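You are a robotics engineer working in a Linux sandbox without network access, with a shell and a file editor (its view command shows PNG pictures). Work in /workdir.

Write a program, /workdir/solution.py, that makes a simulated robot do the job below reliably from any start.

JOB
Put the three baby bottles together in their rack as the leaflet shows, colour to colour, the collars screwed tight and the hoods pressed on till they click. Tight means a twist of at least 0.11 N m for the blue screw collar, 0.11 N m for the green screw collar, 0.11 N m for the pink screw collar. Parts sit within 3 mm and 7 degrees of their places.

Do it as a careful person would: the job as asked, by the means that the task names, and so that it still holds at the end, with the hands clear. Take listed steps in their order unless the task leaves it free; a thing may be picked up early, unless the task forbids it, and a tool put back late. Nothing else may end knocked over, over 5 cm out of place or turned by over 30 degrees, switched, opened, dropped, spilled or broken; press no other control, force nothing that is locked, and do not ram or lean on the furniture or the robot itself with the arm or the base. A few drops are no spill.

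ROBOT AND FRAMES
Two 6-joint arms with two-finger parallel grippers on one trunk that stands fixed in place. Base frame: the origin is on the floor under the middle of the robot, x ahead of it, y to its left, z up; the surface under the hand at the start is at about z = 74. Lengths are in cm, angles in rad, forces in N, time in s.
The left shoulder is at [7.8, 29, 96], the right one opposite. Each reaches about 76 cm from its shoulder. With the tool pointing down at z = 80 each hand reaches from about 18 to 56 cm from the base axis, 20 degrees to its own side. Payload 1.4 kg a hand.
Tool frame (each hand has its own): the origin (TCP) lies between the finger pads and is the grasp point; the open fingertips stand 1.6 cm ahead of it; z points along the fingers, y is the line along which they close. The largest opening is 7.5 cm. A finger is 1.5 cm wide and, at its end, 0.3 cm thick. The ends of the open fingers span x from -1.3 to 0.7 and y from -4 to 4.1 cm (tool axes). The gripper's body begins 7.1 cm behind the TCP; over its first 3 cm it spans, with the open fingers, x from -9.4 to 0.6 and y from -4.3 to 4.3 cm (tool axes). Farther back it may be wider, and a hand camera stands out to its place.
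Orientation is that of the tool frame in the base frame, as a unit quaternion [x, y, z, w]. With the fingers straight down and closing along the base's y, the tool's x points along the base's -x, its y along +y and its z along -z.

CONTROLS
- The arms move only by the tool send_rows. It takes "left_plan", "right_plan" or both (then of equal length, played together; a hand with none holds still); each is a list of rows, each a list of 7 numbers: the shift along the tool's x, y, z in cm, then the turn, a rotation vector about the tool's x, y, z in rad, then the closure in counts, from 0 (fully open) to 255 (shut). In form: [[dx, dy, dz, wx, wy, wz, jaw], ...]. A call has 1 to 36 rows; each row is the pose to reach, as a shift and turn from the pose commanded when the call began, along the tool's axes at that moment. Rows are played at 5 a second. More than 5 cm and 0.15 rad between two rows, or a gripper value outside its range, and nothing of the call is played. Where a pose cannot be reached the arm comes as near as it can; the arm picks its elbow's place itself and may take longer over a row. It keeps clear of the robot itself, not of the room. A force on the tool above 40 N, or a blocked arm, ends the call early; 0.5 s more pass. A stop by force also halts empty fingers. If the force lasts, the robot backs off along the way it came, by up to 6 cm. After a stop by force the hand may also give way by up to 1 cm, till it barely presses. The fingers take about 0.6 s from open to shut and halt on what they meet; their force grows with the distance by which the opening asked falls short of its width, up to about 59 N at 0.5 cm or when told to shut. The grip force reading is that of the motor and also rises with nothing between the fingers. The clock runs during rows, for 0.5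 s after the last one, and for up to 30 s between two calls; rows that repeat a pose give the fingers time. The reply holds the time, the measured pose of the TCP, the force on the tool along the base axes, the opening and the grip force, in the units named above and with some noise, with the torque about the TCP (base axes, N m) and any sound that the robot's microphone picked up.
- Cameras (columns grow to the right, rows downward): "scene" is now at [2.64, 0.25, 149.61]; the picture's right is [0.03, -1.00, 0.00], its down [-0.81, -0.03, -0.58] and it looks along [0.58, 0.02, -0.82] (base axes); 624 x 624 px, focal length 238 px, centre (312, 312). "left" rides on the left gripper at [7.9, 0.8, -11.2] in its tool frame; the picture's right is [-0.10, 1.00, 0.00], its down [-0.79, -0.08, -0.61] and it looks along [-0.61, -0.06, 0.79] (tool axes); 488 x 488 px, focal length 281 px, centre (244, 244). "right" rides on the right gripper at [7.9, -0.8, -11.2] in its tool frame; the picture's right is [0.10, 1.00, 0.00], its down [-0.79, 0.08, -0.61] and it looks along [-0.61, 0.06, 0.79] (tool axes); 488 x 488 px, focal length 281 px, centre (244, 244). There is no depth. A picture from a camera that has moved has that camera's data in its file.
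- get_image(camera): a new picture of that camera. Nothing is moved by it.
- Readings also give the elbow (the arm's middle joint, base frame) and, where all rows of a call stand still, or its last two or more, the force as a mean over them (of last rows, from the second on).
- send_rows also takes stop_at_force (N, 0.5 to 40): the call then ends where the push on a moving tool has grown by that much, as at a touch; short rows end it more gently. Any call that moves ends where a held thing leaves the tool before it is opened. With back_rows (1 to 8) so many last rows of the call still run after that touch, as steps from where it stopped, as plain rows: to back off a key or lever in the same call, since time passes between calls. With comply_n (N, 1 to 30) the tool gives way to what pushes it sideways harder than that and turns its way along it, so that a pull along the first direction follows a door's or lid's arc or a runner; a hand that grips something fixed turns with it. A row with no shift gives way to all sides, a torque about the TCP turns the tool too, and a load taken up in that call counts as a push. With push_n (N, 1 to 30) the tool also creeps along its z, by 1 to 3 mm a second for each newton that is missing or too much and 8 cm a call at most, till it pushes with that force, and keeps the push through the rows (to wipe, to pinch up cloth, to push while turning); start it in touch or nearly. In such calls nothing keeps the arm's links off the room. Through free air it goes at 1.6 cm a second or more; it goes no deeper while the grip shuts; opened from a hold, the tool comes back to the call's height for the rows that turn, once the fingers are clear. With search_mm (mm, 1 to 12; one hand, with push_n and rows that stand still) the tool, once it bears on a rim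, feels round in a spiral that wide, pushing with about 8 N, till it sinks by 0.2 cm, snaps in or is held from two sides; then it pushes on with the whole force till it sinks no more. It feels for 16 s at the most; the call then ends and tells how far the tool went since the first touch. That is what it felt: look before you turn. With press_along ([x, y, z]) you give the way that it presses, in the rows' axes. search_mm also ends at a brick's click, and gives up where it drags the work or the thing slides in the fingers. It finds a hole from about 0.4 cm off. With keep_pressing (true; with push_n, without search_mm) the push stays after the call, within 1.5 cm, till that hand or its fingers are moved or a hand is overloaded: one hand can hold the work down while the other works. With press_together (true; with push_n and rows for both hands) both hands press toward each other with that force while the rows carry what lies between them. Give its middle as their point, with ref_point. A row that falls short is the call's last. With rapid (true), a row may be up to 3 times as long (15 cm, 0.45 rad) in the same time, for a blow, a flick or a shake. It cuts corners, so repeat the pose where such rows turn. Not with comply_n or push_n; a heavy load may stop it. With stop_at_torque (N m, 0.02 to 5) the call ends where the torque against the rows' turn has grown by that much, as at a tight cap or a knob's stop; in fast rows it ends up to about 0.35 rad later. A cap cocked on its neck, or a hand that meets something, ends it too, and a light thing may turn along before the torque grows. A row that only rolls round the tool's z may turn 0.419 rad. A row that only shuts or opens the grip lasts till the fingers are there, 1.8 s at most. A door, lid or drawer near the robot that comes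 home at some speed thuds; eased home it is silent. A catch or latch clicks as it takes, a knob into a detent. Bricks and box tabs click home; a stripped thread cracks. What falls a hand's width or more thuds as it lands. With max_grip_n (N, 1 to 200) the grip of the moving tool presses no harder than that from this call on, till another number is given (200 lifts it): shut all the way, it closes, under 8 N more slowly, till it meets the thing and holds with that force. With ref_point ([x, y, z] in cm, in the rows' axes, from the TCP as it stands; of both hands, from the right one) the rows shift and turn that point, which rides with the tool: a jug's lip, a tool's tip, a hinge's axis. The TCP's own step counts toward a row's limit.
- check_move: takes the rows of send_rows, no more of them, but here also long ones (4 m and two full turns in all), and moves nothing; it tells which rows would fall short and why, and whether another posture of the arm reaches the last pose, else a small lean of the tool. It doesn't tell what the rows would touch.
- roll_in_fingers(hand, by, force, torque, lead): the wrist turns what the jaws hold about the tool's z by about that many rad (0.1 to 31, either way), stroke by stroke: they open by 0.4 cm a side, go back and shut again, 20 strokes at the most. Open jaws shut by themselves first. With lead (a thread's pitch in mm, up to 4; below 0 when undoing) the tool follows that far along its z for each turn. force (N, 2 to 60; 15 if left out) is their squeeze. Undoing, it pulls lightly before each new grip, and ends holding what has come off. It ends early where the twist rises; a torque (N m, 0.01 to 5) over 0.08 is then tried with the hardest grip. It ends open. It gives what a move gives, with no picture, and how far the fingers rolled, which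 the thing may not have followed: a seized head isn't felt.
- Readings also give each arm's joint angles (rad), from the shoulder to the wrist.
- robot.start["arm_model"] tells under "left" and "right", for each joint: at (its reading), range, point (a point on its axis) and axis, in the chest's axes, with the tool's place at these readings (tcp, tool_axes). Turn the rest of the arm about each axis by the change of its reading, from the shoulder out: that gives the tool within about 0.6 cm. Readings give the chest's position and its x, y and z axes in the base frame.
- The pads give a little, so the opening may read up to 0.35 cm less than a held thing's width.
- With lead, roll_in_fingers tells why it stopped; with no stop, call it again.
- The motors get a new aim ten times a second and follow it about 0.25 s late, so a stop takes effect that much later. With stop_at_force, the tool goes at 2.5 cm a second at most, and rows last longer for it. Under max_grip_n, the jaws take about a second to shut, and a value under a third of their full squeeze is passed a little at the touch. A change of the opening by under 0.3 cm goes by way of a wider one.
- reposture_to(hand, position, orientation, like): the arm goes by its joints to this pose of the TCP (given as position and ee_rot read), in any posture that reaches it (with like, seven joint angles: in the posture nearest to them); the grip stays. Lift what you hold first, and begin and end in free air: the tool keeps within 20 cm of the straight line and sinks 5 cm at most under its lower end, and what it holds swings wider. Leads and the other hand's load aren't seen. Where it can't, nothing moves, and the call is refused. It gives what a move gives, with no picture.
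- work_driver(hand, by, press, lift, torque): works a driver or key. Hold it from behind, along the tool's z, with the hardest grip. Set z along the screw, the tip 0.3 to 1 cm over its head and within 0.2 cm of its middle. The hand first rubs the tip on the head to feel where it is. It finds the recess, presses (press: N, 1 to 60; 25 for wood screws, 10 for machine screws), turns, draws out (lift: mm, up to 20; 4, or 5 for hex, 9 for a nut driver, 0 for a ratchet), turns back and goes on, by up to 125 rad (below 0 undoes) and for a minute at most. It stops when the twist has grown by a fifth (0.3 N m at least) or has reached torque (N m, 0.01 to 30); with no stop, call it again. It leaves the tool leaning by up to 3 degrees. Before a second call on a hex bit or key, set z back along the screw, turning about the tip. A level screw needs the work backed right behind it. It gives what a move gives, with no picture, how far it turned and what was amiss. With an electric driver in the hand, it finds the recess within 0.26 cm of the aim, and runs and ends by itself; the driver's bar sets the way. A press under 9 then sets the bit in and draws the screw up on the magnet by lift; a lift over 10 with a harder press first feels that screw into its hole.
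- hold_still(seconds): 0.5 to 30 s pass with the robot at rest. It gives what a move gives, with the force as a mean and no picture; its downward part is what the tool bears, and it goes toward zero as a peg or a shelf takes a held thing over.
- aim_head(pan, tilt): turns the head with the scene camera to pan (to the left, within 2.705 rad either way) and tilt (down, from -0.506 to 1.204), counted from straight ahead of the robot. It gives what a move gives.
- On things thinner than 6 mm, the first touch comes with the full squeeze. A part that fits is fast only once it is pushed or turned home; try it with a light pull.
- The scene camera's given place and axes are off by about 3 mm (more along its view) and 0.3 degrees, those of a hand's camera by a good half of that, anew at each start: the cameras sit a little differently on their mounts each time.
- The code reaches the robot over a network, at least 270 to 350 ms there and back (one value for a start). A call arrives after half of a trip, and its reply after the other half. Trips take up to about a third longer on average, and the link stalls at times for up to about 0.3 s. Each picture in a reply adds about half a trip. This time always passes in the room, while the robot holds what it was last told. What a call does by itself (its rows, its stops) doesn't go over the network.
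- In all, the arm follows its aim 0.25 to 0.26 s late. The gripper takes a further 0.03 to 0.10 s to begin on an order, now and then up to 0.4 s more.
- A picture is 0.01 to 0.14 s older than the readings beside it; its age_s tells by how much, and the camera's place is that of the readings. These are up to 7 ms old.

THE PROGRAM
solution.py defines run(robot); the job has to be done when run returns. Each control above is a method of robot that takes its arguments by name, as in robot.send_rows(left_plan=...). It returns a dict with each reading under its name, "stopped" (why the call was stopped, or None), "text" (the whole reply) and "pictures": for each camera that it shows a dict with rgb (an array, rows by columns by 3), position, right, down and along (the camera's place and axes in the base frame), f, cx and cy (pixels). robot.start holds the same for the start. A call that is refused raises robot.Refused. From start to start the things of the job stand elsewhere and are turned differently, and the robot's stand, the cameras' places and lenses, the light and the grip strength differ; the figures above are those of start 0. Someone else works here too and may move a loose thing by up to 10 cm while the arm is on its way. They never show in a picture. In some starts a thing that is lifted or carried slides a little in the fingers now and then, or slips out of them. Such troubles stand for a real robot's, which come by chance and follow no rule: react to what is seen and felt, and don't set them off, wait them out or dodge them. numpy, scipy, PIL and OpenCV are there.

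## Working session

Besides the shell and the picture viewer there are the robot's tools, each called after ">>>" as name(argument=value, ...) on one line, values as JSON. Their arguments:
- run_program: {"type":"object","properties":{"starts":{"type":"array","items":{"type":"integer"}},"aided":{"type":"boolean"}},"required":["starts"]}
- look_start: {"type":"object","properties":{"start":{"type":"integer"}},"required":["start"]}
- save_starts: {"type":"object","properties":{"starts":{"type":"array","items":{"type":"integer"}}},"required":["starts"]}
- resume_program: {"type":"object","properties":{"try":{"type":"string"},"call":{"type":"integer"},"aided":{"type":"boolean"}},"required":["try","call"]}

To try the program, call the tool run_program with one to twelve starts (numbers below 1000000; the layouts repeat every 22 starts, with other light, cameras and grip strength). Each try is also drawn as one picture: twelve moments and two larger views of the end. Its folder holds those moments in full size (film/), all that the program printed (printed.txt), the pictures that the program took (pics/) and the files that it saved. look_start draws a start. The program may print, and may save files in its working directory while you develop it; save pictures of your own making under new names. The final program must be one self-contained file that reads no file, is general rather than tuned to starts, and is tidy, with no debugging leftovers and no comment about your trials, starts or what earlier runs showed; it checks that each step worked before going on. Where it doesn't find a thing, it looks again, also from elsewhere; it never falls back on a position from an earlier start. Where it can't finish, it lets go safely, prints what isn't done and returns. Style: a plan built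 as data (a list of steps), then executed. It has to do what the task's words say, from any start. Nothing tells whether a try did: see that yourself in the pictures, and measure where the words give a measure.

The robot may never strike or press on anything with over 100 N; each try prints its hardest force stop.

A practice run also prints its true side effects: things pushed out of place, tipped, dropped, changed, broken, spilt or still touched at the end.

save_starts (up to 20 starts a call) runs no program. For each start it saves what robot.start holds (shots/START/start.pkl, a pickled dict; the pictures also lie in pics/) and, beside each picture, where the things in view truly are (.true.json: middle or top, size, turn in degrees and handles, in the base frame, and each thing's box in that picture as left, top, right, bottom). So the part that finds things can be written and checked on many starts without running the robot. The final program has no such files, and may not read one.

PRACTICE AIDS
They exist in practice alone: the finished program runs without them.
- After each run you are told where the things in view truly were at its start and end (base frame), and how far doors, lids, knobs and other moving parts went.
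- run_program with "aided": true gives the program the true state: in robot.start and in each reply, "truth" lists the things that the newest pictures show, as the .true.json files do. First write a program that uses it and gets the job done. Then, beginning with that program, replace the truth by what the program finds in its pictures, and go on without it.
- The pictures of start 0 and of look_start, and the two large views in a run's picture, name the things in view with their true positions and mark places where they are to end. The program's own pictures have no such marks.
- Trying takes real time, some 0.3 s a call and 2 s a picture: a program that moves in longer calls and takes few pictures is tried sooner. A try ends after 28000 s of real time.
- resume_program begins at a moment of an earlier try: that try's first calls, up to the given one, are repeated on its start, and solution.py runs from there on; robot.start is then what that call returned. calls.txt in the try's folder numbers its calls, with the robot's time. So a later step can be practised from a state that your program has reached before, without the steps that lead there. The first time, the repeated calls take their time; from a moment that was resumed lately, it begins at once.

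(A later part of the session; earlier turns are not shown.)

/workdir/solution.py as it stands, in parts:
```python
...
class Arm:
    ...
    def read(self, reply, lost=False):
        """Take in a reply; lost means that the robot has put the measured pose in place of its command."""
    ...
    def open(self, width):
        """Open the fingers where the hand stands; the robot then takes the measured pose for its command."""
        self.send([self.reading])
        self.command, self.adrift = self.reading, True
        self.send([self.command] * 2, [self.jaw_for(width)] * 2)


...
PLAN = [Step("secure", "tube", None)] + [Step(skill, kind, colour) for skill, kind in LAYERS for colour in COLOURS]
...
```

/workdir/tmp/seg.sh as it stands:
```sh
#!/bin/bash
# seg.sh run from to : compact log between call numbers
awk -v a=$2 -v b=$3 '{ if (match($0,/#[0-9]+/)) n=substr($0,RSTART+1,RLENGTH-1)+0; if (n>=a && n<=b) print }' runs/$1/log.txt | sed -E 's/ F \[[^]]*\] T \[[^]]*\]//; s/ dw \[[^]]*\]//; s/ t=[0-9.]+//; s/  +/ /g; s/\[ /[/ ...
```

```bash
cd /workdir && sed -n 1,470p src/80_job.py
```

```text
# ---------------------------------------------------------------------------
# The skills: finding, picking, putting, screwing and pressing, each with its check.
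# ---------------------------------------------------------------------------

PARTS = Counter([(kind, colour if kind in ("bottle", "collar", "hood") else None)
                 for kind in ("collar", "hood", "insert", "bottle", "teat", "tube") for colour in COLOURS])

# What each part rests on, and how high above the foot of that.
SEATS = {"tube": ("bottle", 2.0), "insert": ("tube", 8.07), "teat": ("tube", 7.97), "collar": ("bottle", 9.3), "hood": ("collar", 1.95)}
THREAD_DEPTH = 0.65

# Rounds of pictures by either hand: a point (from the rack, toward the hand's own side), distance, lean and side.
ROUNDS = [
    [(-7, 10, 40, 0, 0), (-18, 24, 34, -10, 0), (-8, 42, 40, 0, 0), (20, 40, 40, 10, 0), (8, 22, 38, 20, 0), (0, 10, 42, 50, 25)],
    [(-16, 12, 30, 0, 0), (-14, 44, 30, 0, -30), (12, 48, 30, 20, -30), (22, 34, 30, 40, 30), (10, 8, 30, 35, 0)],
]
CLOSE_LOOKS = [(34, 5, 0), (30, 30, 35), (30, 30, -35)]

# The rim that a part has to pass: its height over the seat, the leeway there, the height below which the part is in,
# and that below which it cannot fall off; if it sticks there it is let go, since pulling would lift the bottle.
Rim = namedtuple("Rim", "height leeway passed caught", defaults=[0])
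RIMS = {"bottle": Rim(2.0, 0.3, 1.62), "tube": Rim(2.2, 0.5, 2.7), "insert": Rim(0.85, 0.16, 0.45),
        "teat": Rim(1.8, 0.2, 0.45), "collar": Rim(1.8, 0.25, 0.35), "hood": Rim(0.7, 0.2, 0.42, 1.6)}
DIPS, WRIGGLE_PRESS, ASTRAY = 8, 2, 2.0

# How well a part has to show in its seat to count as there: the share of its edges, and their score; the clear ones show faintly.
PROOFS = {"bottle": (0.3, 0.3), "tube": (0.72, 0.29), "insert": (0.3, 0.45), "teat": (0.3, 0.42), "collar": (0.3, 0.4), "hood": (0.3, 0.42)}

# How far from a shoulder the squat parts can be gripped, and how they are dragged from farther away.
FARTHEST = {"collar": 69.0, "hood": 69.5}
FINGERTIP = np.array([0, 0, 1.6])
DRAG, DRAG_PRESS, NEAREST_DRAG = 6.0, 3, 50

# Spreads of a pose (cm and rad) after what may have happened to it.
SURVEYED = np.array([0.45, 0.45, 0.12, 0.07, 0.07, 0.07])
NUDGED = np.array([0.25, 0.25, 0.05, 0.04, 0.04, 0.05])
LET_GO = np.array([0.14, 0.14, 0.2, 0.015, 0.015, 0.001])
COCKED = np.array([0.3, 0.3, 0.5, 0.2, 0.2, 0.001])
SEATED = np.array([0.1, 0.1, 0.02, 0.004, 0.004, 0.001])
PINCHED = np.array([0.12, 0.1, 0.12, 0.035, 0.025, 0.035])
CARRIED = np.array([0.02, 0.015, 0.02, 0.005, 0.005, 0.005])
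SLID = np.array([0.4, 0.1, 0.4, 0.06, 0.17, 0.06])

GRIPS = {"bottle": 40, "tube": 22, "insert": 35, "teat": 35, "collar": 40, "hood": 35}
SCREW_GRIP, SCREW_PRESS, TIGHT_TWIST = 45, 16, 0.25
HOOD_PRESSES = (8, 14, 20, 26)


def change(a, b, height):
    """How far the point at this height on the axis lies apart in two poses, and how far the axes are turned."""
    return norm(pos(a @ shift(0, 0, height)) - pos(b @ shift(0, 0, height))), angle_between(a[:3, 2], b[:3, 2])


class Job:
    def __init__(self, robot):
        self.robot, self.world = robot, World(robot)
        self.stacks = {colour: {} for colour in COLOURS}
        self.last_seen, self.approached = None, set()

    # Finding.

    def survey(self):
        world = self.world
        for arm in world.arms:
            world.park(arm)
        for pan, tilt in ((0, 1.0), (0.25, 0.85), (-0.25, 0.85)):
            self.robot.aim_head(pan=pan, tilt=tilt)
            if world.furnish(world.view()):
                return self.search()
        raise Trouble("the rack is not to be seen")

    def loose(self):
        return [thing for thing in self.world.things if thing.kind in SHAPES and not thing.seated and not thing.holder]

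    def missing(self):
        return PARTS - Counter((thing.kind, thing.colour) for thing in self.world.things)

    def search(self):
        """Look for the parts that are missing or turn out to have moved: first where one was last seen, then all over the table."""
        world, rack, views = self.world, pos(self.world.rack.local), []
        tours = [[(arm, rack + [x, y * arm.side, 0], far, lean, turn * arm.side) for arm in world.arms for x, y, far, lean, turn in looks]
                 for looks in ROUNDS]
        areas = [world.spots(0.6)] * len(tours)
        if self.last_seen is not None:
            spot = self.last_seen * [1, 1, 0] + TABLE * UP
            tours.insert(0, [(world.nearer_arm(spot), spot, *look) for look in CLOSE_LOOKS])
            areas.insert(0, areas[0][norm(areas[0] - spot) < norm(areas[0] - spot).min() + 16])
        self.last_seen = None
        for tour, area in zip(tours, areas):
            expected, found = Counter(), Counter()
            with world.wary(height=SHAPES["bottle"].height):
                scene = world.view()
                for arm, *look in tour:
                    world.park(arm.partner)
                    if fit := world.peer(arm, *look):
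                        views = views[-15:] + [fit.view]
                        expected.update(fit.count)
                        found.update({thing: count * fit.support[thing] for thing, count in fit.count.items()})
            for thing in self.loose():
                if expected[thing] > 25 and found[thing] < 0.4 * expected[thing]:
                    world.things.remove(thing)
            finder = Finder([scene] + views, world.furniture, world.things, area)
            for (kind, colour), count in self.missing().items():
                for thing in finder.find(kind, colour, count, 0.36 if tour is tours[-1] else 0.42):
                    world.add(thing, world.leeway(thing, SURVEYED))
            if not self.missing():
                return

    def forget(self, thing, trouble):
        self.last_seen = thing.middle()
        if thing.holder:
            thing.holder.held = None
        self.world.things.remove(thing)
        raise Trouble(f"the {thing} {trouble}")

    def finder_round(self, thing, views, radius):
        steps = np.arange(-radius, radius + 0.1, 0.5)
        return Finder(views, self.world.furniture, [other for other in self.world.things if other is not thing and not other.holder],
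                      thing.middle() + grid(steps, steps, [0]))

    def relocate(self, thing, pose):
        """Put a part at a new pose, spun about its axis as it was before, so that a planned grip stays near."""
        old = inv(pose) @ thing.local
        thing.local = pose @ rot(2, np.arctan2(old[1, 0] - old[0, 1], old[0, 0] + old[1, 1]))
        self.world.estimate.reset(thing, thing.scatter(self.world.leeway(thing, NUDGED)))

    def support(self, thing, pose, view):
        """The share of its edges that a picture shows, if a part is near this pose."""
        self.relocate(thing, pose)
        fit = self.world.align(view, thing)
        fit.nudge(-fit.total)
        return fit.support[thing]

    def inspect(self, thing):
        """From one side it is hard to tell whether a part lies, stands or stands on its head: make it out from three."""
        world, arm = self.world, self.world.nearer_arm(thing.middle())
        world.park(arm.partner)
        thing.inspections += 1
        if views := [fit.view for turn in (-45, 0, 45) if (fit := world.peer(arm, thing.middle(), 21, 35, turn))]:
            for match in self.finder_round(thing, views, 2.5).find(thing.kind, thing.colour, 1, 0.42):
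                self.relocate(thing, match.local)
            if abs(thing.local[2, 2]) > 0.9:
                poses = thing.local, thing.local @ thing.shape.flip
                self.relocate(thing, max(poses, key=lambda pose: sum(self.support(thing, pose, view) for view in views)))

    def seek(self, thing, view, radius, least):
        """Move a thing to a clearly better match within radius, if there is one. Returns the score where it then lies."""
        finder = self.finder_round(thing, [view], radius)
        for match in finder.find(thing.kind, thing.colour, 1, max(least, finder.score(thing, [view]) + 0.02 + 0.05 * thing.inspections)):
            apart, turned = change(thing.local, match.local, thing.shape.height / 2)
            if apart > 0.8 or (turned < rad(150) and (apart > 0.4 or turned > rad(10))):
                self.relocate(thing, match.local)
            finder.known.remove(match)
        return finder.score(thing, [view])

    def confirm(self, arm, thing):
        """Look at a loose part from close by: do it and its neighbours lie as expected?"""
        world = self.world
        before = {other: other.local for other in self.loose()}
        fit = world.look(arm, thing, world.leeway(thing, NUDGED), either_way=thing.inspections < 2)
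        if fit.support[thing] < 0.85 and self.seek(thing, fit.view, 2, 0.36) < 0.33 and self.seek(thing, fit.view, 13, 0.45) < 0.33:
            self.forget(thing, "is not where it was")
        for other in before:
            if other is not thing and fit.count[other] > 20 and fit.support[other] < 0.35:
                self.seek(other, fit.view, 13, 0.5)
        apart, turned = change(before[thing], thing.local, thing.shape.height / 2)
        thing.surprises = 0 if apart < 1 and turned < rad(10) else thing.surprises + 1
        if thing.surprises > 4:
            self.forget(thing, "looks different each time")
        if turned > rad(35):
            self.inspect(thing)
        return not thing.surprises and all(norm(pos(pose) - pos(other.local)) < 2 for other, pose in before.items())

    # Taking a part to its seat.

    def seat_of(self, kind, colour):
        if kind == "bottle":
            return shift(pos(self.world.rack.local @ shift(0, (1 - COLOURS.index(colour)) * RING_PITCH, PLATE.height)))
        under, height = SEATS[kind]
        stack = self.stacks[colour]
        top = [part for part in stack.values() if part.kind != kind][-1]
        return shift(*(stack[under].middle() + top.middle())[:2] / 2, stack[under].local[2, 3] + height)

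    def sits(self, thing, colour, above=0.4):
        """Whether a part stands on its seat, or at most so far above it."""
        miss = thing.point(thing.shape.ball[0]) - pos(self.seat_of(thing.kind, colour)) - thing.shape.ball[0] * UP
        return norm(miss[:2]) < 0.7 and -0.8 < miss[2] < above and angle_between(thing.pose()[:3, 2], UP) < rad(8 + 2 * above)

    def planner(self, thing, colour):
        return Planner(self.world, thing, self.seat_of(thing.kind, colour), list(self.stacks[colour].values()))

    def part_for(self, kind, colour):
        """The part that goes to this seat; like parts are shared out so that their ways are easy."""
        def candidates():
            return [thing for thing in self.world.things if thing.kind == kind and thing.colour in (None, colour) and not thing.seated]

        if not candidates() or self.last_seen is not None:
            self.search()
        things = candidates()
        if not things:
            raise Trouble(f"no {kind} was found for the {colour} bottle")
        if len(things) == 1:
            return things[0]
        seats = [colour] + [other for other in COLOURS if other != colour and kind not in self.stacks[other] and SEATS[kind][0] in self.stacks[other]]
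        costs = [[min(self.planner(thing, seat).cheapest()[0], 15) for thing in things] for seat in seats[:len(things)]]
        return things[linear_sum_assignment(np.multiply(costs, [[1.1]] + [[1]] * (len(costs) - 1)))[1][0]]

    def fallen_in(self, kind, colour):
        """The part that was lost on its way into this seat, if it has dropped into it or lies cocked on it."""
        world, seat, own = self.world, self.seat_of(kind, colour), colour if (kind, colour) in PARTS else None
        if (kind, colour) in self.approached and self.missing()[kind, own]:
            self.approached.remove((kind, colour))
            arm, last_seen, self.last_seen = world.nearer_arm(pos(seat)), self.last_seen, None
            world.park(arm.partner)
            thing = world.add(Thing(kind, seat, own), LET_GO)
            with suppress(Trouble):
                self.check_seat(arm, thing, colour, lost=True)
                return thing
            self.last_seen = last_seen

    def seat(self, kind, colour):
        thing = self.fallen_in(kind, colour) or self.part_for(kind, colour)
        if not thing.holder and abs(angle_between(thing.pose()[:3, 2], UP) - rad(STANCES[kind][0][0])) > rad(30):
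            self.inspect(thing)
        for _ in range(15):
            if thing.seated:
                return
            far = 0 if thing.holder else norm((thing.middle() - self.world.nearer_arm(thing.middle()).base)[:2])
            leg = far < FARTHEST.get(kind, np.inf) and self.planner(thing, colour).first_leg()
            if not leg and far < NEAREST_DRAG:
                raise Trouble(f"no grip takes the {thing} to its seat")
            if not leg:
                self.draw_near(thing)
            elif not thing.holder:
                self.pick(thing, leg)
            elif not leg.final:
                self.set_down(thing, leg)
            else:
                self.set_in(thing, leg, colour)
        raise Trouble(f"the {thing} does not get to its seat")

    def put_aside(self, thing):
        for _ in range(6):
            leg = Planner(self.world, thing).first_leg()
            if not leg:
                break
            if not thing.holder:
                self.pick(thing, leg)
            elif self.set_down(thing, leg):
                return
        raise Trouble(f"the {thing} does not get to a free spot")

    def secure(self, kind, colour):
        """Move the parts that could roll over the table's edge farther in, before anything stirs them."""
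        for thing in [thing for thing in self.loose() if thing.kind == kind]:
            ball = inv(self.world.rack.local) @ thing.pose() @ shift(0, 0, thing.shape.ball[0])
            if ball[0, 3] < FRONT_EDGE + 2.5 and abs(ball[2, 2]) < 0.8:
                with self.world.wary(berth=0.25):
                    self.put_aside(thing)

    def draw_near(self, thing):
        """Drag a part toward the robot with shut fingertips that bear on the far side of its top."""
        world, arm = self.world, self.world.nearer_arm(thing.middle())
        out = unit((thing.middle() - arm.base) * [1, 1, 0])

        def goal(choice, back=0, height=0):
            share, lean, spin, roll = choice.T
            points = apply(thing.pose(), np.vstack([thing.shape.rims, thing.shape.skin]))
            crown = points[points[:, 2] > points[:, 2].max() - 0.7]
            top = np.r_[(crown.min(0) + crown.max(0))[:2] / 2, crown[:, 2].max() + 0.3 + height]
            return (shift(top + np.multiply.outer(share * ((crown - top) @ out).max() - back, out)) @ rot(2, np.arctan2(out[1], out[0]) + spin)
                    @ rot(1, np.pi - lean) @ rot(2, roll) @ shift(-FINGERTIP))

        def choose(rolls):
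            choices = grid(np.linspace(0.2, 1.15, 15), rad(np.arange(35, 82, 3)), rad(np.arange(-8, 9, 4)), rolls)
            q, margin = arm.solve(np.array([goal(choices), goal(choices, DRAG), goal(choices, 0, 2.5), goal(choices, 1, 3.5)]))
            able = margin.min(0) > 0.03
            if not able.any():
                raise Trouble(f"the {thing} is out of reach")
            return choices[able][(hindrance(world, arm, q[:, able], 0, [thing]) + choices[able, :2] @ [-4.5, 3]).argmin()]

        choice = choose(rad([-90, 90]))
        world.park(arm.partner)
        world.travel(arm, goal(choice, 1, 3.5), 0)
        if not self.confirm(arm, thing):
            return
        choice = choose(choice[3:])
        arm.follow(arm.straight(goal(choice, 0, 1.5)))
        arm.settle(goal(choice, 0, 1.5), 0.25, 0.6, 2)
        world.look(arm, thing, world.leeway(thing, 0.2 * NUDGED))
        arm.dip(FINGERTIP, [1.5, 2.0])
        arm.sweep(arm.solve(np.array([goal(choice, back) for back in np.linspace(0, DRAG, 13)]))[0], DRAG_PRESS)
        arm.relax()
        arm.withdraw(4 * UP)
        thing.local = shift(-0.7 * DRAG * out) @ thing.local
        world.look(arm, thing, world.leeway(thing, np.r_[2, 2, NUDGED[2:]]))
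        self.confirm(arm, thing)

    def spread_for(self, arm, tools, width, ignore):
        """An opening that leaves the fingers room both to the part and to its neighbours."""
        q = arm.solve(np.array(tools)[:, None])[0]
        return min(np.minimum(OPEN, opening(width) + np.array([0, 0.35, 0.7])),
                   key=lambda spread: hindrance(self.world, arm, q, spread, ignore)[0] + 2 * crowding((spread - width) / 2))

    def pick(self, thing, leg):
        world, arm = self.world, leg.arm

        def goal(back=np.inf):
            tool = thing.pose() @ leg.grip
            way = approach(tool, apply(thing.pose(), thing.shape.rims))
            return shift(way * min(1, back / norm(way))) @ tool

        world.park(arm.partner)
        world.travel(arm, goal(), self.spread_for(arm, [goal(0), goal(1.5), goal(3)], leg.width, [thing]))
        if not self.confirm(arm, thing):
            return
        arm.follow(arm.straight(goal(1.2)))
        before = thing.local
        if world.look(arm, thing, world.leeway(thing, 0.2 * NUDGED)).support[thing] < 0.3 or change(before, thing.local, leg.grip[2, 3])[0] > 0.8:
            return arm.withdraw(pos(goal()) - pos(arm.tool()))
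        arm.follow(arm.straight(goal(0), 0.5), free=False)
        arm.settle(goal(0), 0.15, 0.12, 2, free=False)
        arm.close(GRIPS[thing.kind])
        if not leg.width - 0.42 < arm.width < leg.width + 0.5:
            arm.open(opening(max(leg.width, arm.width)))
            arm.withdraw(pos(goal()) - pos(arm.tool()))
            self.forget(thing, "was missed by the fingers")
        world.attach(arm, thing, PINCHED)
        arm.doubt = leg.doubt
        arm.withdraw(LIFT * UP)
        self.check_hold(arm, fresh=True)

    def check_hold(self, arm, before=None, fresh=False):
        """See that the part is still between the fingers, and how it sits there; whether that is as before."""
        thing = arm.held
        before = thing.local if before is None else before
        if arm.width < max(0.3, 0.45 * arm.gripped):
            self.forget(thing, "slipped out of the fingers")
        for _ in range(2):
            if self.world.look(arm, thing, CARRIED, (SLID, 2.5 * SLID), either_way=fresh).support[thing] > 0.4:
                apart, turned = change(before, thing.local, thing.shape.height / 2)
                return apart < 0.5 and turned < rad(7)
        raise Trouble(f"the {thing} cannot be made out in the fingers")

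    def release(self, arm, pose, spread):
        """Let go of a part that will come to rest at pose, and lift the hand clear of it."""
        thing = arm.held
        arm.open(self.spread_for(arm, [arm.tool()], arm.width + 0.1, [other for other in self.world.things if other.seated and
                                                                      norm((other.middle() - thing.middle())[:2]) < 2]))
        self.world.detach(arm, pose, spread)
        arm.withdraw((apply(pose, thing.shape.rims)[:, 2].max() + 3.2 - arm.tool()[2, 3]) * UP)

    def set_down(self, thing, leg):
        world, arm = self.world, leg.arm
        world.travel(arm, shift(LIFT * UP) @ leg.target @ inv(thing.local))
        if self.check_hold(arm):
            arm.follow(arm.straight(shift(leg.fall * UP) @ leg.target @ inv(thing.local), 0.7), free=False)
            self.release(arm, leg.rest, world.leeway(Thing(thing.kind, leg.rest), NUDGED))
        return not thing.holder

    def set_in(self, thing, leg, colour):
        """Lower a part into its seat and let go; it stays held if it has slid in the fingers."""
        world, arm, planned = self.world, leg.arm, thing.local
        first, *others = STATIONS[thing.kind]

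        def goal(back, height):
            return over_seat(self.seat_of(thing.kind, colour) @ leg.target @ inv(thing.local), back, height)

        self.approached.add((thing.kind, colour))
        world.travel(arm, goal(*first))
        arm.work = thing
        for station in others:
            if not self.check_hold(arm, planned):
                return
            arm.follow(arm.straight(goal(*station), 1.5))
        if self.enter(thing, leg, colour, goal):
            self.release(arm, self.seat_of(thing.kind, colour), LET_GO)
            return self.check_seat(arm, thing, colour)
        arm.withdraw(first[1] * UP)
        if self.check_hold(arm, planned):
            raise Trouble(f"the {thing} does not go into its seat")

    def check_seat(self, arm, thing, colour, lost=False):
        """See that a part is in its seat, in case of doubt from other sides; one that lies cocked there stays loose."""
        world, seat, (share, score) = self.world, self.seat_of(thing.kind, colour), PROOFS[thing.kind]
        for turn in (None, 30, -30)[lost:]:
            if turn:
                thing.local = seat
                world.estimate.reset(thing, thing.scatter(LET_GO))
                world.peer(arm, thing.middle(), 20, 45, turn)
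            fit = world.look(arm, thing, 0 * LET_GO, (COCKED, 2 * COCKED))
            seen = (fit.support[thing] > share and thing.middle()[2] > seat[2, 3] + thing.shape.height / 2 - 0.27
                    and self.finder_round(thing, [fit.view], 0).score(thing, [fit.view]) > max(score, 0.34 * lost))
            aslant = turn or angle_between(fit.view.eye - thing.middle(), UP) > rad(30)
            if thing.clicked or (seen and aslant and self.sits(thing, colour)):
                self.stacks[colour][thing.kind] = thing
                return self.fasten(thing, seat[2, 3])
        if not seen:
            self.forget(thing, "did not stay in its seat")

    def enter(self, thing, leg, colour, goal):
        """Dip a part where the opening is likeliest, wriggle it while that gets it deeper, and begin anew after a miss; whether to let it go."""
        arm, rim, hover, planned = leg.arm, RIMS[thing.kind], STATIONS[thing.kind][-1][1], thing.local
        sight = unit(arm.tool()[:2, :3] @ SIGHT)
        spots = grid(*[np.linspace(-1, 1, 35)] * 2)
        odds = (1 + (spots @ sight / 0.4) ** 2 + (spots @ (sight[::-1] * [1, -1]) / 0.2) ** 2) ** -3
        takes = np.exp(-(norm(spots - spots[:, None]) / rim.leeway) ** 2)

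        def offset():
            return thing.point(0) - pos(self.seat_of(thing.kind, colour))

        def caught():
            return 0 < offset()[2] < rim.caught and norm(offset()[:2]) < 1.2

        self.check_hold(arm)
        for misses in range(DIPS):
            if norm(offset()[:2]) > ASTRAY:
                break
            aim, (way, turn) = np.r_[spots[(takes @ odds).argmax()], 0], arm.arc(pos(thing.local))
            for _ in range(2):
                before = offset()
                arm.settle(shift(aim + way * (hover - rim.height)) @ goal(0, rim.height), 0.45 * rim.leeway, 0.35, 5, pos(thing.local), way)
                if norm(offset() - before) < 0.6:
                    break
                self.check_hold(arm)
            tried, lowest = offset() - way * (offset()[2] - rim.height), max(leg.fall, rim.height - 0.8) - 0.2
            arm.dip(pos(thing.local), offset()[2] - np.linspace(rim.height + 0.15, lowest, 3 if rim.height - lowest > 0.7 else 2))
            height = np.inf
            while True:
                steady = self.check_hold(arm, planned)
                if thing.clicked or self.sits(thing, colour, max(rim.passed, leg.fall + 0.25)):
                    if steady and offset()[2] > leg.fall + 0.4:
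                        arm.follow(arm.straight(shift(tried * [1, 1, 0]) @ goal(0, leg.fall + 0.1), 0.5), free=False)
                    return True
                if not steady:
                    return caught()
                if offset()[2] > height - 0.25 or norm(offset()[:2]) > 0.8:
                    break
                height = offset()[2]
                arm.wriggle(shift(aim if height > rim.height - 0.3 else 0 * aim) @ goal(0, max(height - 1.2, leg.fall)), WRIGGLE_PRESS)
            if misses >= 2 and caught():
                return True
            odds *= 1 - 0.8 * takes[norm(spots - tried[:2]).argmin()]
            arm.follow(arm.q + np.outer([0.6, 1], turn) * (hover - offset()[2]), rest=0)
        return False

    def fasten(self, thing, height):
        thing.local, thing.seated = shift(*thing.point(thing.shape.ball[0])[:2], height), True
        self.world.estimate.reset(thing, thing.scatter(SEATED))

    # Working on a seated part.

    def stance_at(self, colour, kind, grips, width, spans):
        """The easiest of these grips on a seated part, with an arm and a run of spins that turns clockwise."""
        world, stack, choices = self.world, self.stacks[colour], []
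        for arm in world.arms:
            for grip in grips:
                q, costs = effort(arm, shift(pos(stack[kind].local) + np.outer([0, 5], UP))[:, None] @ rot(2, SPINS) @ grip)
                costs += hindrance(world, arm, q, width, list(stack.values()))
                for span in spans:
                    runs = np.arange(len(SPINS))[:, None] - np.arange(span)
                    worth = costs[runs].max(1) + costs[runs].mean(1) + 100 / span
                    choices.append((worth.min(), arm, grip, runs[worth.argmin()] * SPINS[1]))
        cost, arm, grip, spins = min(choices, key=lambda choice: choice[0])
        if np.isinf(cost):
            raise Trouble(f"no hand gets at the {colour} {kind}")
        world.park(arm.partner)
        return arm, grip, spins

    def screw(self, kind, colour):
```

```bash
cd /workdir && bash tmp/seg.sh 067_start285 344 375 170 | head -60; bash tmp/seg.sh 067_start285 262 314 170 | grep -E "DIP|sits|PICK|SET_IN" | head -30
```

```text
 #344 l 6r at [34.68 14.48 84.78] miss [-0.06 0.02 -0.02] dq [0 -2 3 -1 0 0] w 4.07
STEP seat insert green #344 cpu=72
PICK insert [34.86 14.29 75.65] t0 right lean 18 w2.22 d0 final True fall 0.15 rest [46.22 -7.24 84.88] t0
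 #346 l 11r at [27.21 32.2 115.79] miss [-0.06 -0.23 0.46] dq [-15 -10 -7 -4 -8 -7] w 4.07
 #347 r 17r at [34.4 13.99 79.66] miss [-0.08 0.35 -0.44] dq [4 16 -12 -6 -3 -2] w 4.26
 #348 LOOK q=0.79 n=253 r dp [0.49 -0.25 -0.24] insert:[-0.15 -0.02 -0.]/0d s0.93n59 
 #349 r 3r at [34.67 13.76 78.64] miss [0.22 -0.07 0.04] dq [-5 2 -6 3 -1 -2] w 4.13
 #350 LOOK q=0.82 n=251 r dp [0.02 -0.02 -0.04] insert:[-0.01 0. -0.]/0d s0.95n63 
 #351 r 5r at [34.52 13.92 77.34] miss [-0.01 -0.07 -0.08] dq [-1 -1 6 -4 -2 -2] w 4.13
 #352 closed 2.16 34.8
 #353 r 5r at [34.44 13.89 81.18] miss [-0.09 -0.09 -0.11] dq [0 0 5 0 -1 0] w 2.16
 #354 LOOK q=0.88 n=186 r dp [-0.15 0.21 0.08] insert:[-0.08 0.02 -0.02]/1d s0.98n66 
SET_IN insert [34.43 14.49 79.69] t1 right lean 17 w2.26 d0 final True fall 0.30 rest [46.22 -7.24 84.88] t0
 #355 r 11r at [45.86 -7.58 91.11] miss [-0.04 -0.13 0.18] dq [-1 -4 -1 6 3 -1] w 2.16
 #356 LOOK q=0.78 n=1119 r dp [-0.1 0.27 0.14] insert:[-0.01 0. 0.01]/0d s0.94n64 
 #357 r 4r at [45.84 -7.29 88.85] miss [-0.06 0.17 -0.18] dq [4 2 5 -7 0 4] w 2.16
 #358 LOOK q=0.76 n=1186 r dp [-0.1 -0.05 -0.03] insert:[0. -0. 0.01]/0d s0.93n67 
 #359 r 2r at [45.98 -7.32 88.83] miss [-0.02 0.05 -0.01] dq [0 0 0 0 -3 5] w 2.16
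 #360 r 2r at [46.05 -7.35 88.86] miss [0.02 0.01 -0.14] dq [0 3 0 -2 0 0] w 2.16
 DIP [0.53 0.98 1.43] offset [0.18 0.11 1.53]
 #361 r 2r at [46.05 -7.37 88.64] miss [0.07 0.02 0.3] dq [0 -7 1 -2 0 -4] w 2.16
 #362 r 2r at [45.94 -7.44 87.92] miss [0.01 -0. 0.05] dq [0 -1 0 0 0 0] w 2.16
 #363 r 2r at [45.91 -7.49 87.63] miss [0.06 -0.01 0.21] dq [0 -5 0 0 2 0] w 2.16
 dipped [-0.02 -0.07 0.29]
 #364 LOOK q=0.79 n=1177 r dp [-0.02 0.01 -0.02] insert:[0.01 0. 0.]/0d s0.83n53 
 sits True insert [-0.02 -0.07 0.25] t1.4 0.55
 ENTER insert True
 #367 r 3r at [45.87 -7.49 89.93] miss [-0. -0.02 0.15] dq [0 -3 -1 3 0 -2] w 4.14
 #368 LOOK q=0.79 n=1154 r dp [0. 0. 0.06] insert:[0.04 -0.05 -0.]/0d s0.93n46 
 sits True insert [0.04 -0.05 -0.] t0.1
STEP seat insert pink #368 cpu=75
PICK insert [36.67 -1.35 74.86] t0 right lean 6 w2.22 d0 final True fall 0.00 rest [46.26 -16.46 84.9] t0
 #370 r 10r at [36.27 -1.6 78.97] miss [-0.32 -0.01 -0.28] dq [6 6 2 3 1 2] w 4.14
 #371 LOOK q=0.71 n=749 r dp [0.11 0.08 -0.1] insert:[-0.06 0.05 -0.]/0d s0.89n53 
 #372 r 3r at [36.48 -1.6 77.76] miss [-0.08 -0.12 -0.11] dq [0 0 5 -2 0 -3] w 4.14
 #373 LOOK q=0.71 n=715 r dp [-0.08 -0.03 -0.04] insert:[0.01 -0. -0.]/0d s0.95n58 
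 #374 r 5r at [36.5 -1.46 76.64] miss [-0.09 -0.05 -0.03] dq [0 0 2 1 -1 1] w 4.14
 #375 closed 2.17 34.8
 DIP [0.8 1.25 1.7] offset [0.17 -0.17 1.8]
 sits False insert [0.03 -0.04 0.65] t0.2 0.55
 sits False insert [0.22 -0.24 0.63] t0.6 0.55
 DIP [0.84 1.29 1.74] offset [0.02 -0.02 1.84]
 sits False insert [-0.17 0.19 0.66] t0.5 0.55
 sits False insert [0.11 -0.04 0.69] t0.8 0.55
 DIP [0.64 1.09 1.54] offset [0.23 -0.24 1.64]
 sits False insert [0.09 -0.11 0.69] t0.7 0.55
 sits False insert [0.41 -0.38 0.73] t0.9 0.55
 DIP [0.77 1.22 1.67] offset [-0.05 0.01 1.77]
 sits False insert [-0.13 0.1 0.7] t0.8 0.55
 sits False insert [0.03 -0.09 0.69] t1.0 0.55
 DIP [0.79 1.24 1.69] offset [0.38 -0.32 1.79]
 sits False insert [0.24 -0.18 0.92] t1.4 0.55
 sits False insert [0.45 -0.37 0.67] t1.0 0.55
 DIP [0.8 1.25 1.7] offset [0.1 0. 1.8]
```

```bash
cd /workdir && sed -n 470,700p src/80_job.py; cat src/90_run.py; python3 build.py final; head -40 solution.py; wc -l solution.py; grep -n -i -E "print|open\(|truth|pickle|debug|trial|start " solution.py | head -30
```

```text
    def screw(self, kind, colour):
        """Turn the collar stroke by stroke, pressing so that the bottle stays put, till it is down and twice resists."""
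        world, collar, spread = self.world, self.stacks[colour][kind], 6.8
        arm, grip, spins = self.stance_at(colour, kind, pinch_pose(1.45, 0.7, rad(np.arange(0, 49, 8))), spread, (10, 13, 16, 19, 22))

        def goal(spin, height=0):
            return shift(pos(collar.local) + height * UP) @ rot(2, spin) @ grip

        world.travel(arm, goal(spins[0], 5), spread)
        world.look(arm)
        arm.follow(arm.straight(goal(spins[0])))
        firm, home = 0, self.seat_of(kind, colour)[2, 3] - THREAD_DEPTH
        for _ in range(int(2 * np.pi * 4.5 / (spins[0] - spins[-1]))):
            if firm >= 2:
                arm.follow(arm.straight(goal(spins[0], 5)))
                world.look(arm, collar, [0.03, 0.03, 0.3, 0.005, 0.005, 0])
                if collar.local[2, 3] < home + 0.05 + 0.1 * min(firm, 5):
                    self.fasten(collar, home)
                    return arm.withdraw(2 * UP)
                arm.follow(arm.straight(goal(spins[0])))
            world.look(arm, collar, [0.03, 0.03, 0.15, 0.005, 0.005, 0])
            arm.settle(goal(spins[0]), 0.15, 0.25, 2)
            arm.close(SCREW_GRIP)
            if abs(arm.width - 2 * collar.shape.radius) > 0.6:
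                raise Trouble(f"the fingers missed the {collar}")
            arm.sweep(arm.solve(goal(spins))[0], SCREW_PRESS)
            firm = firm + 1 if arm.torque[2] > TIGHT_TWIST else 0
            arm.relax()
            arm.open(spread)
            arm.follow(arm.solve(goal(spins[::-1]))[0])
        raise Trouble(f"the {collar} does not come tight")

    def press(self, kind, colour):
        """Push on the top of the hood with shut fingertips, harder and harder, till it clicks; one that lies cocked is seated anew."""
        if kind not in self.stacks[colour]:
            self.seat(kind, colour)
        world, hood = self.world, self.stacks[colour][kind]
        if hood.clicked:
            return
        grips = pinch_pose(hood.shape.height, 1.6, rad(np.arange(0, 49, 8))) @ shift(-0.5, 0, 0)
        arm, grip, (spin,) = self.stance_at(colour, kind, grips, 0, (1,))

        def goal(height):
            return shift(pos(hood.local) + height * UP) @ rot(2, spin) @ grip

        world.travel(arm, goal(4), 0)
        arm.work = hood
        world.look(arm)
        arm.follow(arm.straight(goal(1.3)))
        arm.settle(goal(1.3), 0.15, 0.3, 2)
        arm.follow(arm.straight(goal(0), 0.4), free=False)
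        q, last = arm.solve(goal(-0.2))[0], 0
        for force in HOOD_PRESSES:
            if not hood.clicked:
                arm.follow([q] * 4, np.outer(np.linspace(last, force, 5)[1:], arm.load(q, -UP)), free=False)
                last = force
        arm.withdraw(4 * UP)
        if not hood.clicked:
            self.stacks[colour].pop(kind).seated = False
            self.check_seat(arm, hood, colour, lost=True)
            raise Trouble(f"the {hood} does not click home")

    def let_go(self, arm):
        """Lower a part by feel onto a free patch of the table, and open the fingers there."""
        world, spots = self.world, self.world.spots(3, margin=-4)
        out = spots - arm.base
        (q,), costs = effort(arm, shift(spots + 3 * UP)[None] @ rot(2, np.arctan2(out[:, 1], out[:, 0])) @ rot(1, np.pi - 0.3))
        low = q[(costs - 2 * world.clearances(arm, q, OPEN)[:, 1:].min(1, initial=FAR)).argmin()]
        world.park(arm.partner)
        world.travel(arm, low - 0.3 * SHOULDER)
        arm.dip(np.zeros(3), np.arange(1, arm.tool()[2, 3] - TABLE - 2.2, 0.8))
        arm.open(OPEN)
        self.last_seen = pos(arm.tool())
        world.things.remove(arm.held)
        arm.held = None
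        arm.withdraw(10 * UP)

    def free_hands(self):
        """After trouble: set down what is still held, open the fingers and lift the hands off the work."""
        for arm in self.world.arms:
            if arm.held:
                with suppress(Trouble):
                    arm.close(GRIPS[arm.held.kind])
                    self.check_hold(arm)
                    self.put_aside(arm.held)
            if arm.held:
                self.let_go(arm)
            elif arm.tool()[2, 3] < TABLE + 20:
                if arm.jaw == 255:
                    arm.open(opening(arm.width))
                arm.withdraw(5 * UP)

    def finish(self):
        for arm in self.world.arms:
            self.world.park(arm)
# ---------------------------------------------------------------------------
# The plan, in the leaflet's order, and its execution.
# ---------------------------------------------------------------------------

Step = namedtuple("Step", "skill kind colour")
LAYERS = [("seat", "bottle"), ("seat", "tube"), ("seat", "insert"), ("seat", "teat"),
          ("seat", "collar"), ("screw", "collar"), ("seat", "hood"), ("press", "hood")]
PLAN = [Step("secure", "tube", None)] + [Step(skill, kind, colour) for skill, kind in LAYERS for colour in COLOURS]
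ATTEMPTS = 6


def attempt(job, skill, *arguments):
    """Carry out one skill; returns what went wrong, or None."""
    try:
        getattr(job, skill)(*arguments)
    except (Trouble, job.robot.Refused) as trouble:
        return trouble


def execute(job, plan):
    """Work through the plan; a step that fails twice is put off till the end of its layer. Returns the steps not done."""
    waiting, failures, undone = list(plan), Counter(), []
    while waiting:
        step = waiting.pop(0)
        if any(other.colour == step.colour for other in undone):
            undone.append(step)
        elif trouble := attempt(job, *step):
            print(f"{step.skill} {step.kind} ({step.colour}): {trouble}")
            failures[step] += 1
            for arm in job.world.arms:
                arm.mishaps.append(arm.q)
            if attempt(job, "free_hands"):
                attempt(job, "free_hands")
            if failures[step] == ATTEMPTS:
                undone.append(step)
            else:
                waiting.insert(0 if failures[step] % 2 else sum(other[:2] == step[:2] for other in waiting), step)
        else:
            for arm in job.world.arms:
                arm.mishaps.clear()
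    return undone


def run(robot):
    job = Job(robot)
    trouble = attempt(job, "survey")
    if trouble:
        print(f"survey: {trouble}")
    undone = execute(job, PLAN) if job.world.furniture else PLAN
    attempt(job, "finish")
    for step in undone:
        print(f"not done: {step.skill} {step.kind} ({step.colour})")
from collections import Counter, namedtuple
from contextlib import contextmanager, suppress

import cv2
import numpy as np
from scipy.optimize import linear_sum_assignment
from scipy.spatial import KDTree
from scipy.spatial.transform import Rotation

cv2.setNumThreads(1)

# ---------------------------------------------------------------------------
# Poses are 4 x 4 matrices (cm); every helper takes whole stacks of them.
# ---------------------------------------------------------------------------

TABLE = 74.0
UP = np.array([0.0, 0.0, 1.0])
rad = np.radians


class Trouble(Exception):
    """A step did not go as it should."""


def norm(v):
    return np.sqrt(np.einsum("...i,...i", v, v))


def unit(v):
    return v / (norm(v)[..., None] + 1e-12)


def rot(axis, angle):
    angle = np.asarray(angle, float)
    i, j = (axis + 1) % 3, (axis + 2) % 3
    T = np.zeros(angle.shape + (4, 4))
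    T[..., axis, axis] = T[..., 3, 3] = 1
    T[..., i, i] = T[..., j, j] = np.cos(angle)
    T[..., j, i] = np.sin(angle)
    T[..., i, j] = -T[..., j, i]
2294 solution.py
629:            trial = np.vstack([best, best[np.arange(count) % len(best)] + noise])
631:                                    for part in np.array_split(trial, 1 + count // 400)])
632:            best = trial[np.argsort((trial ** 2).sum(1) * 0.004 / blur - score)[:8]]
702:        view, cov, start = self.view, self.estimate.cov, self.total * bool(leave_out)
714:            total = start + cov @ np.linalg.solve(np.eye(len(cov)) + self.information @ cov, slope + self.information @ (self.total - start))
874:        views, trials = self.witnesses(centres.mean(0) + 2 * UP), []
880:            trials.append((scores.max() - odds, odds, thing))
881:        trials = sorted(trials, key=lambda trial: -trial[0])[:4]
882:        return max(((self.polish(thing, views) - odds, thing) for score, odds, thing in trials if score >= trials[0][0] - 0.08),
883:                   key=lambda trial: trial[0])
897:        probe, trials = Thing(kind, np.eye(4), colour), []
902:            if best.max() < 0.05 or sum(score > 0.55 for score, _ in trials) >= count:
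909:                score, thing = max((score, thing), second, key=lambda trial: trial[0])
911:            rivals = [trial for trial in trials if norm(trial[1].point(thing.shape.ball[0]) - ball) < 1.5 * thing.shape.ball[1]
912:                      or norm(trial[1].middle() - thing.middle()) < 2]
915:                trials = [trial for trial in trials if trial not in rivals] + [(score, thing)]
916:        trials.sort(key=lambda trial: -trial[0])
917:        self.known += [thing for _, thing in trials[:count]]
918:        return [thing for _, thing in trials[:count]]
1033:        for start in range(0, len(rows), 36):
1034:            joints, jaws = zip(*rows[start:start + 36])
1095:        start = self.tool()
1138:            self.follow(self.q + np.outer([0.6, 1], SHOULDER) * (start - depth * turn - before), rest=0, free=False)
1169:    def open(self, width):
2001:            arm.open(opening(max(leg.width, arm.width)))
2024:        arm.open(self.spread_for(arm, [arm.tool()], arm.width + 0.1, [other for other in self.world.things if other.seated and
2174:            arm.open(spread)
2217:        arm.open(OPEN)
2235:                    arm.open(opening(arm.width))
2270:            print(f"{step.skill} {step.kind} ({step.colour}): {trouble}")
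```

```bash
cd /workdir && cat build.py && head -5 src/10_geometry.py && python3 - <<'E'
p='src/10_geometry.py'
s=open(p).read()
doc='''"""Puts three baby bottles together in their rack, colour to colour.

The parts are found and followed by fitting their outlines to the pictures; the same fits correct the arms' readings.
PLAN, at the end of the file, lists the steps in the leaflet's order. Each step checks its result and is repeated if need be.
"""
'''
if not s.startswith('"""'):
    open(p,'w').write(doc+s)
E
python3 build.py final && head -12 solution.py && python3 -c "import solution; print(len(solution.PLAN))" && cp solution.py final_v13.py && rm -rf src_v13 && cp -r src src_v13
```

```text
import glob,sys,os
src='\n\n'.join(open(f).read().strip()+'\n' for f in sorted(glob.glob('/workdir/'+os.environ.get('SRC','src')+'/[0-9]*.py')))
if 'SRC' not in os.environ: open('/workdir/S.py','w').write(src)
if len(sys.argv)>1:
    if sys.argv[1]=='final': open('/workdir/solution.py','w').write(src)
    else: open('/workdir/solution.py','w').write(src+'\n\n'+open('/workdir/devhook.py').read()+'\n\n'+open(sys.argv[1]).read())
from collections import Counter, namedtuple
from contextlib import contextmanager, suppress

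import cv2
import numpy as np
"""Puts three baby bottles together in their rack, colour to colour.

The parts are found and followed by fitting their outlines to the pictures; the same fits correct the arms' readings.
PLAN, at the end of the file, lists the steps in the leaflet's order. Each step checks its result and is repeated if need be.
"""
from collections import Counter, namedtuple
from contextlib import contextmanager, suppress

import cv2
import numpy as np
from scipy.optimize import linear_sum_assignment
from scipy.spatial import KDTree
25
```

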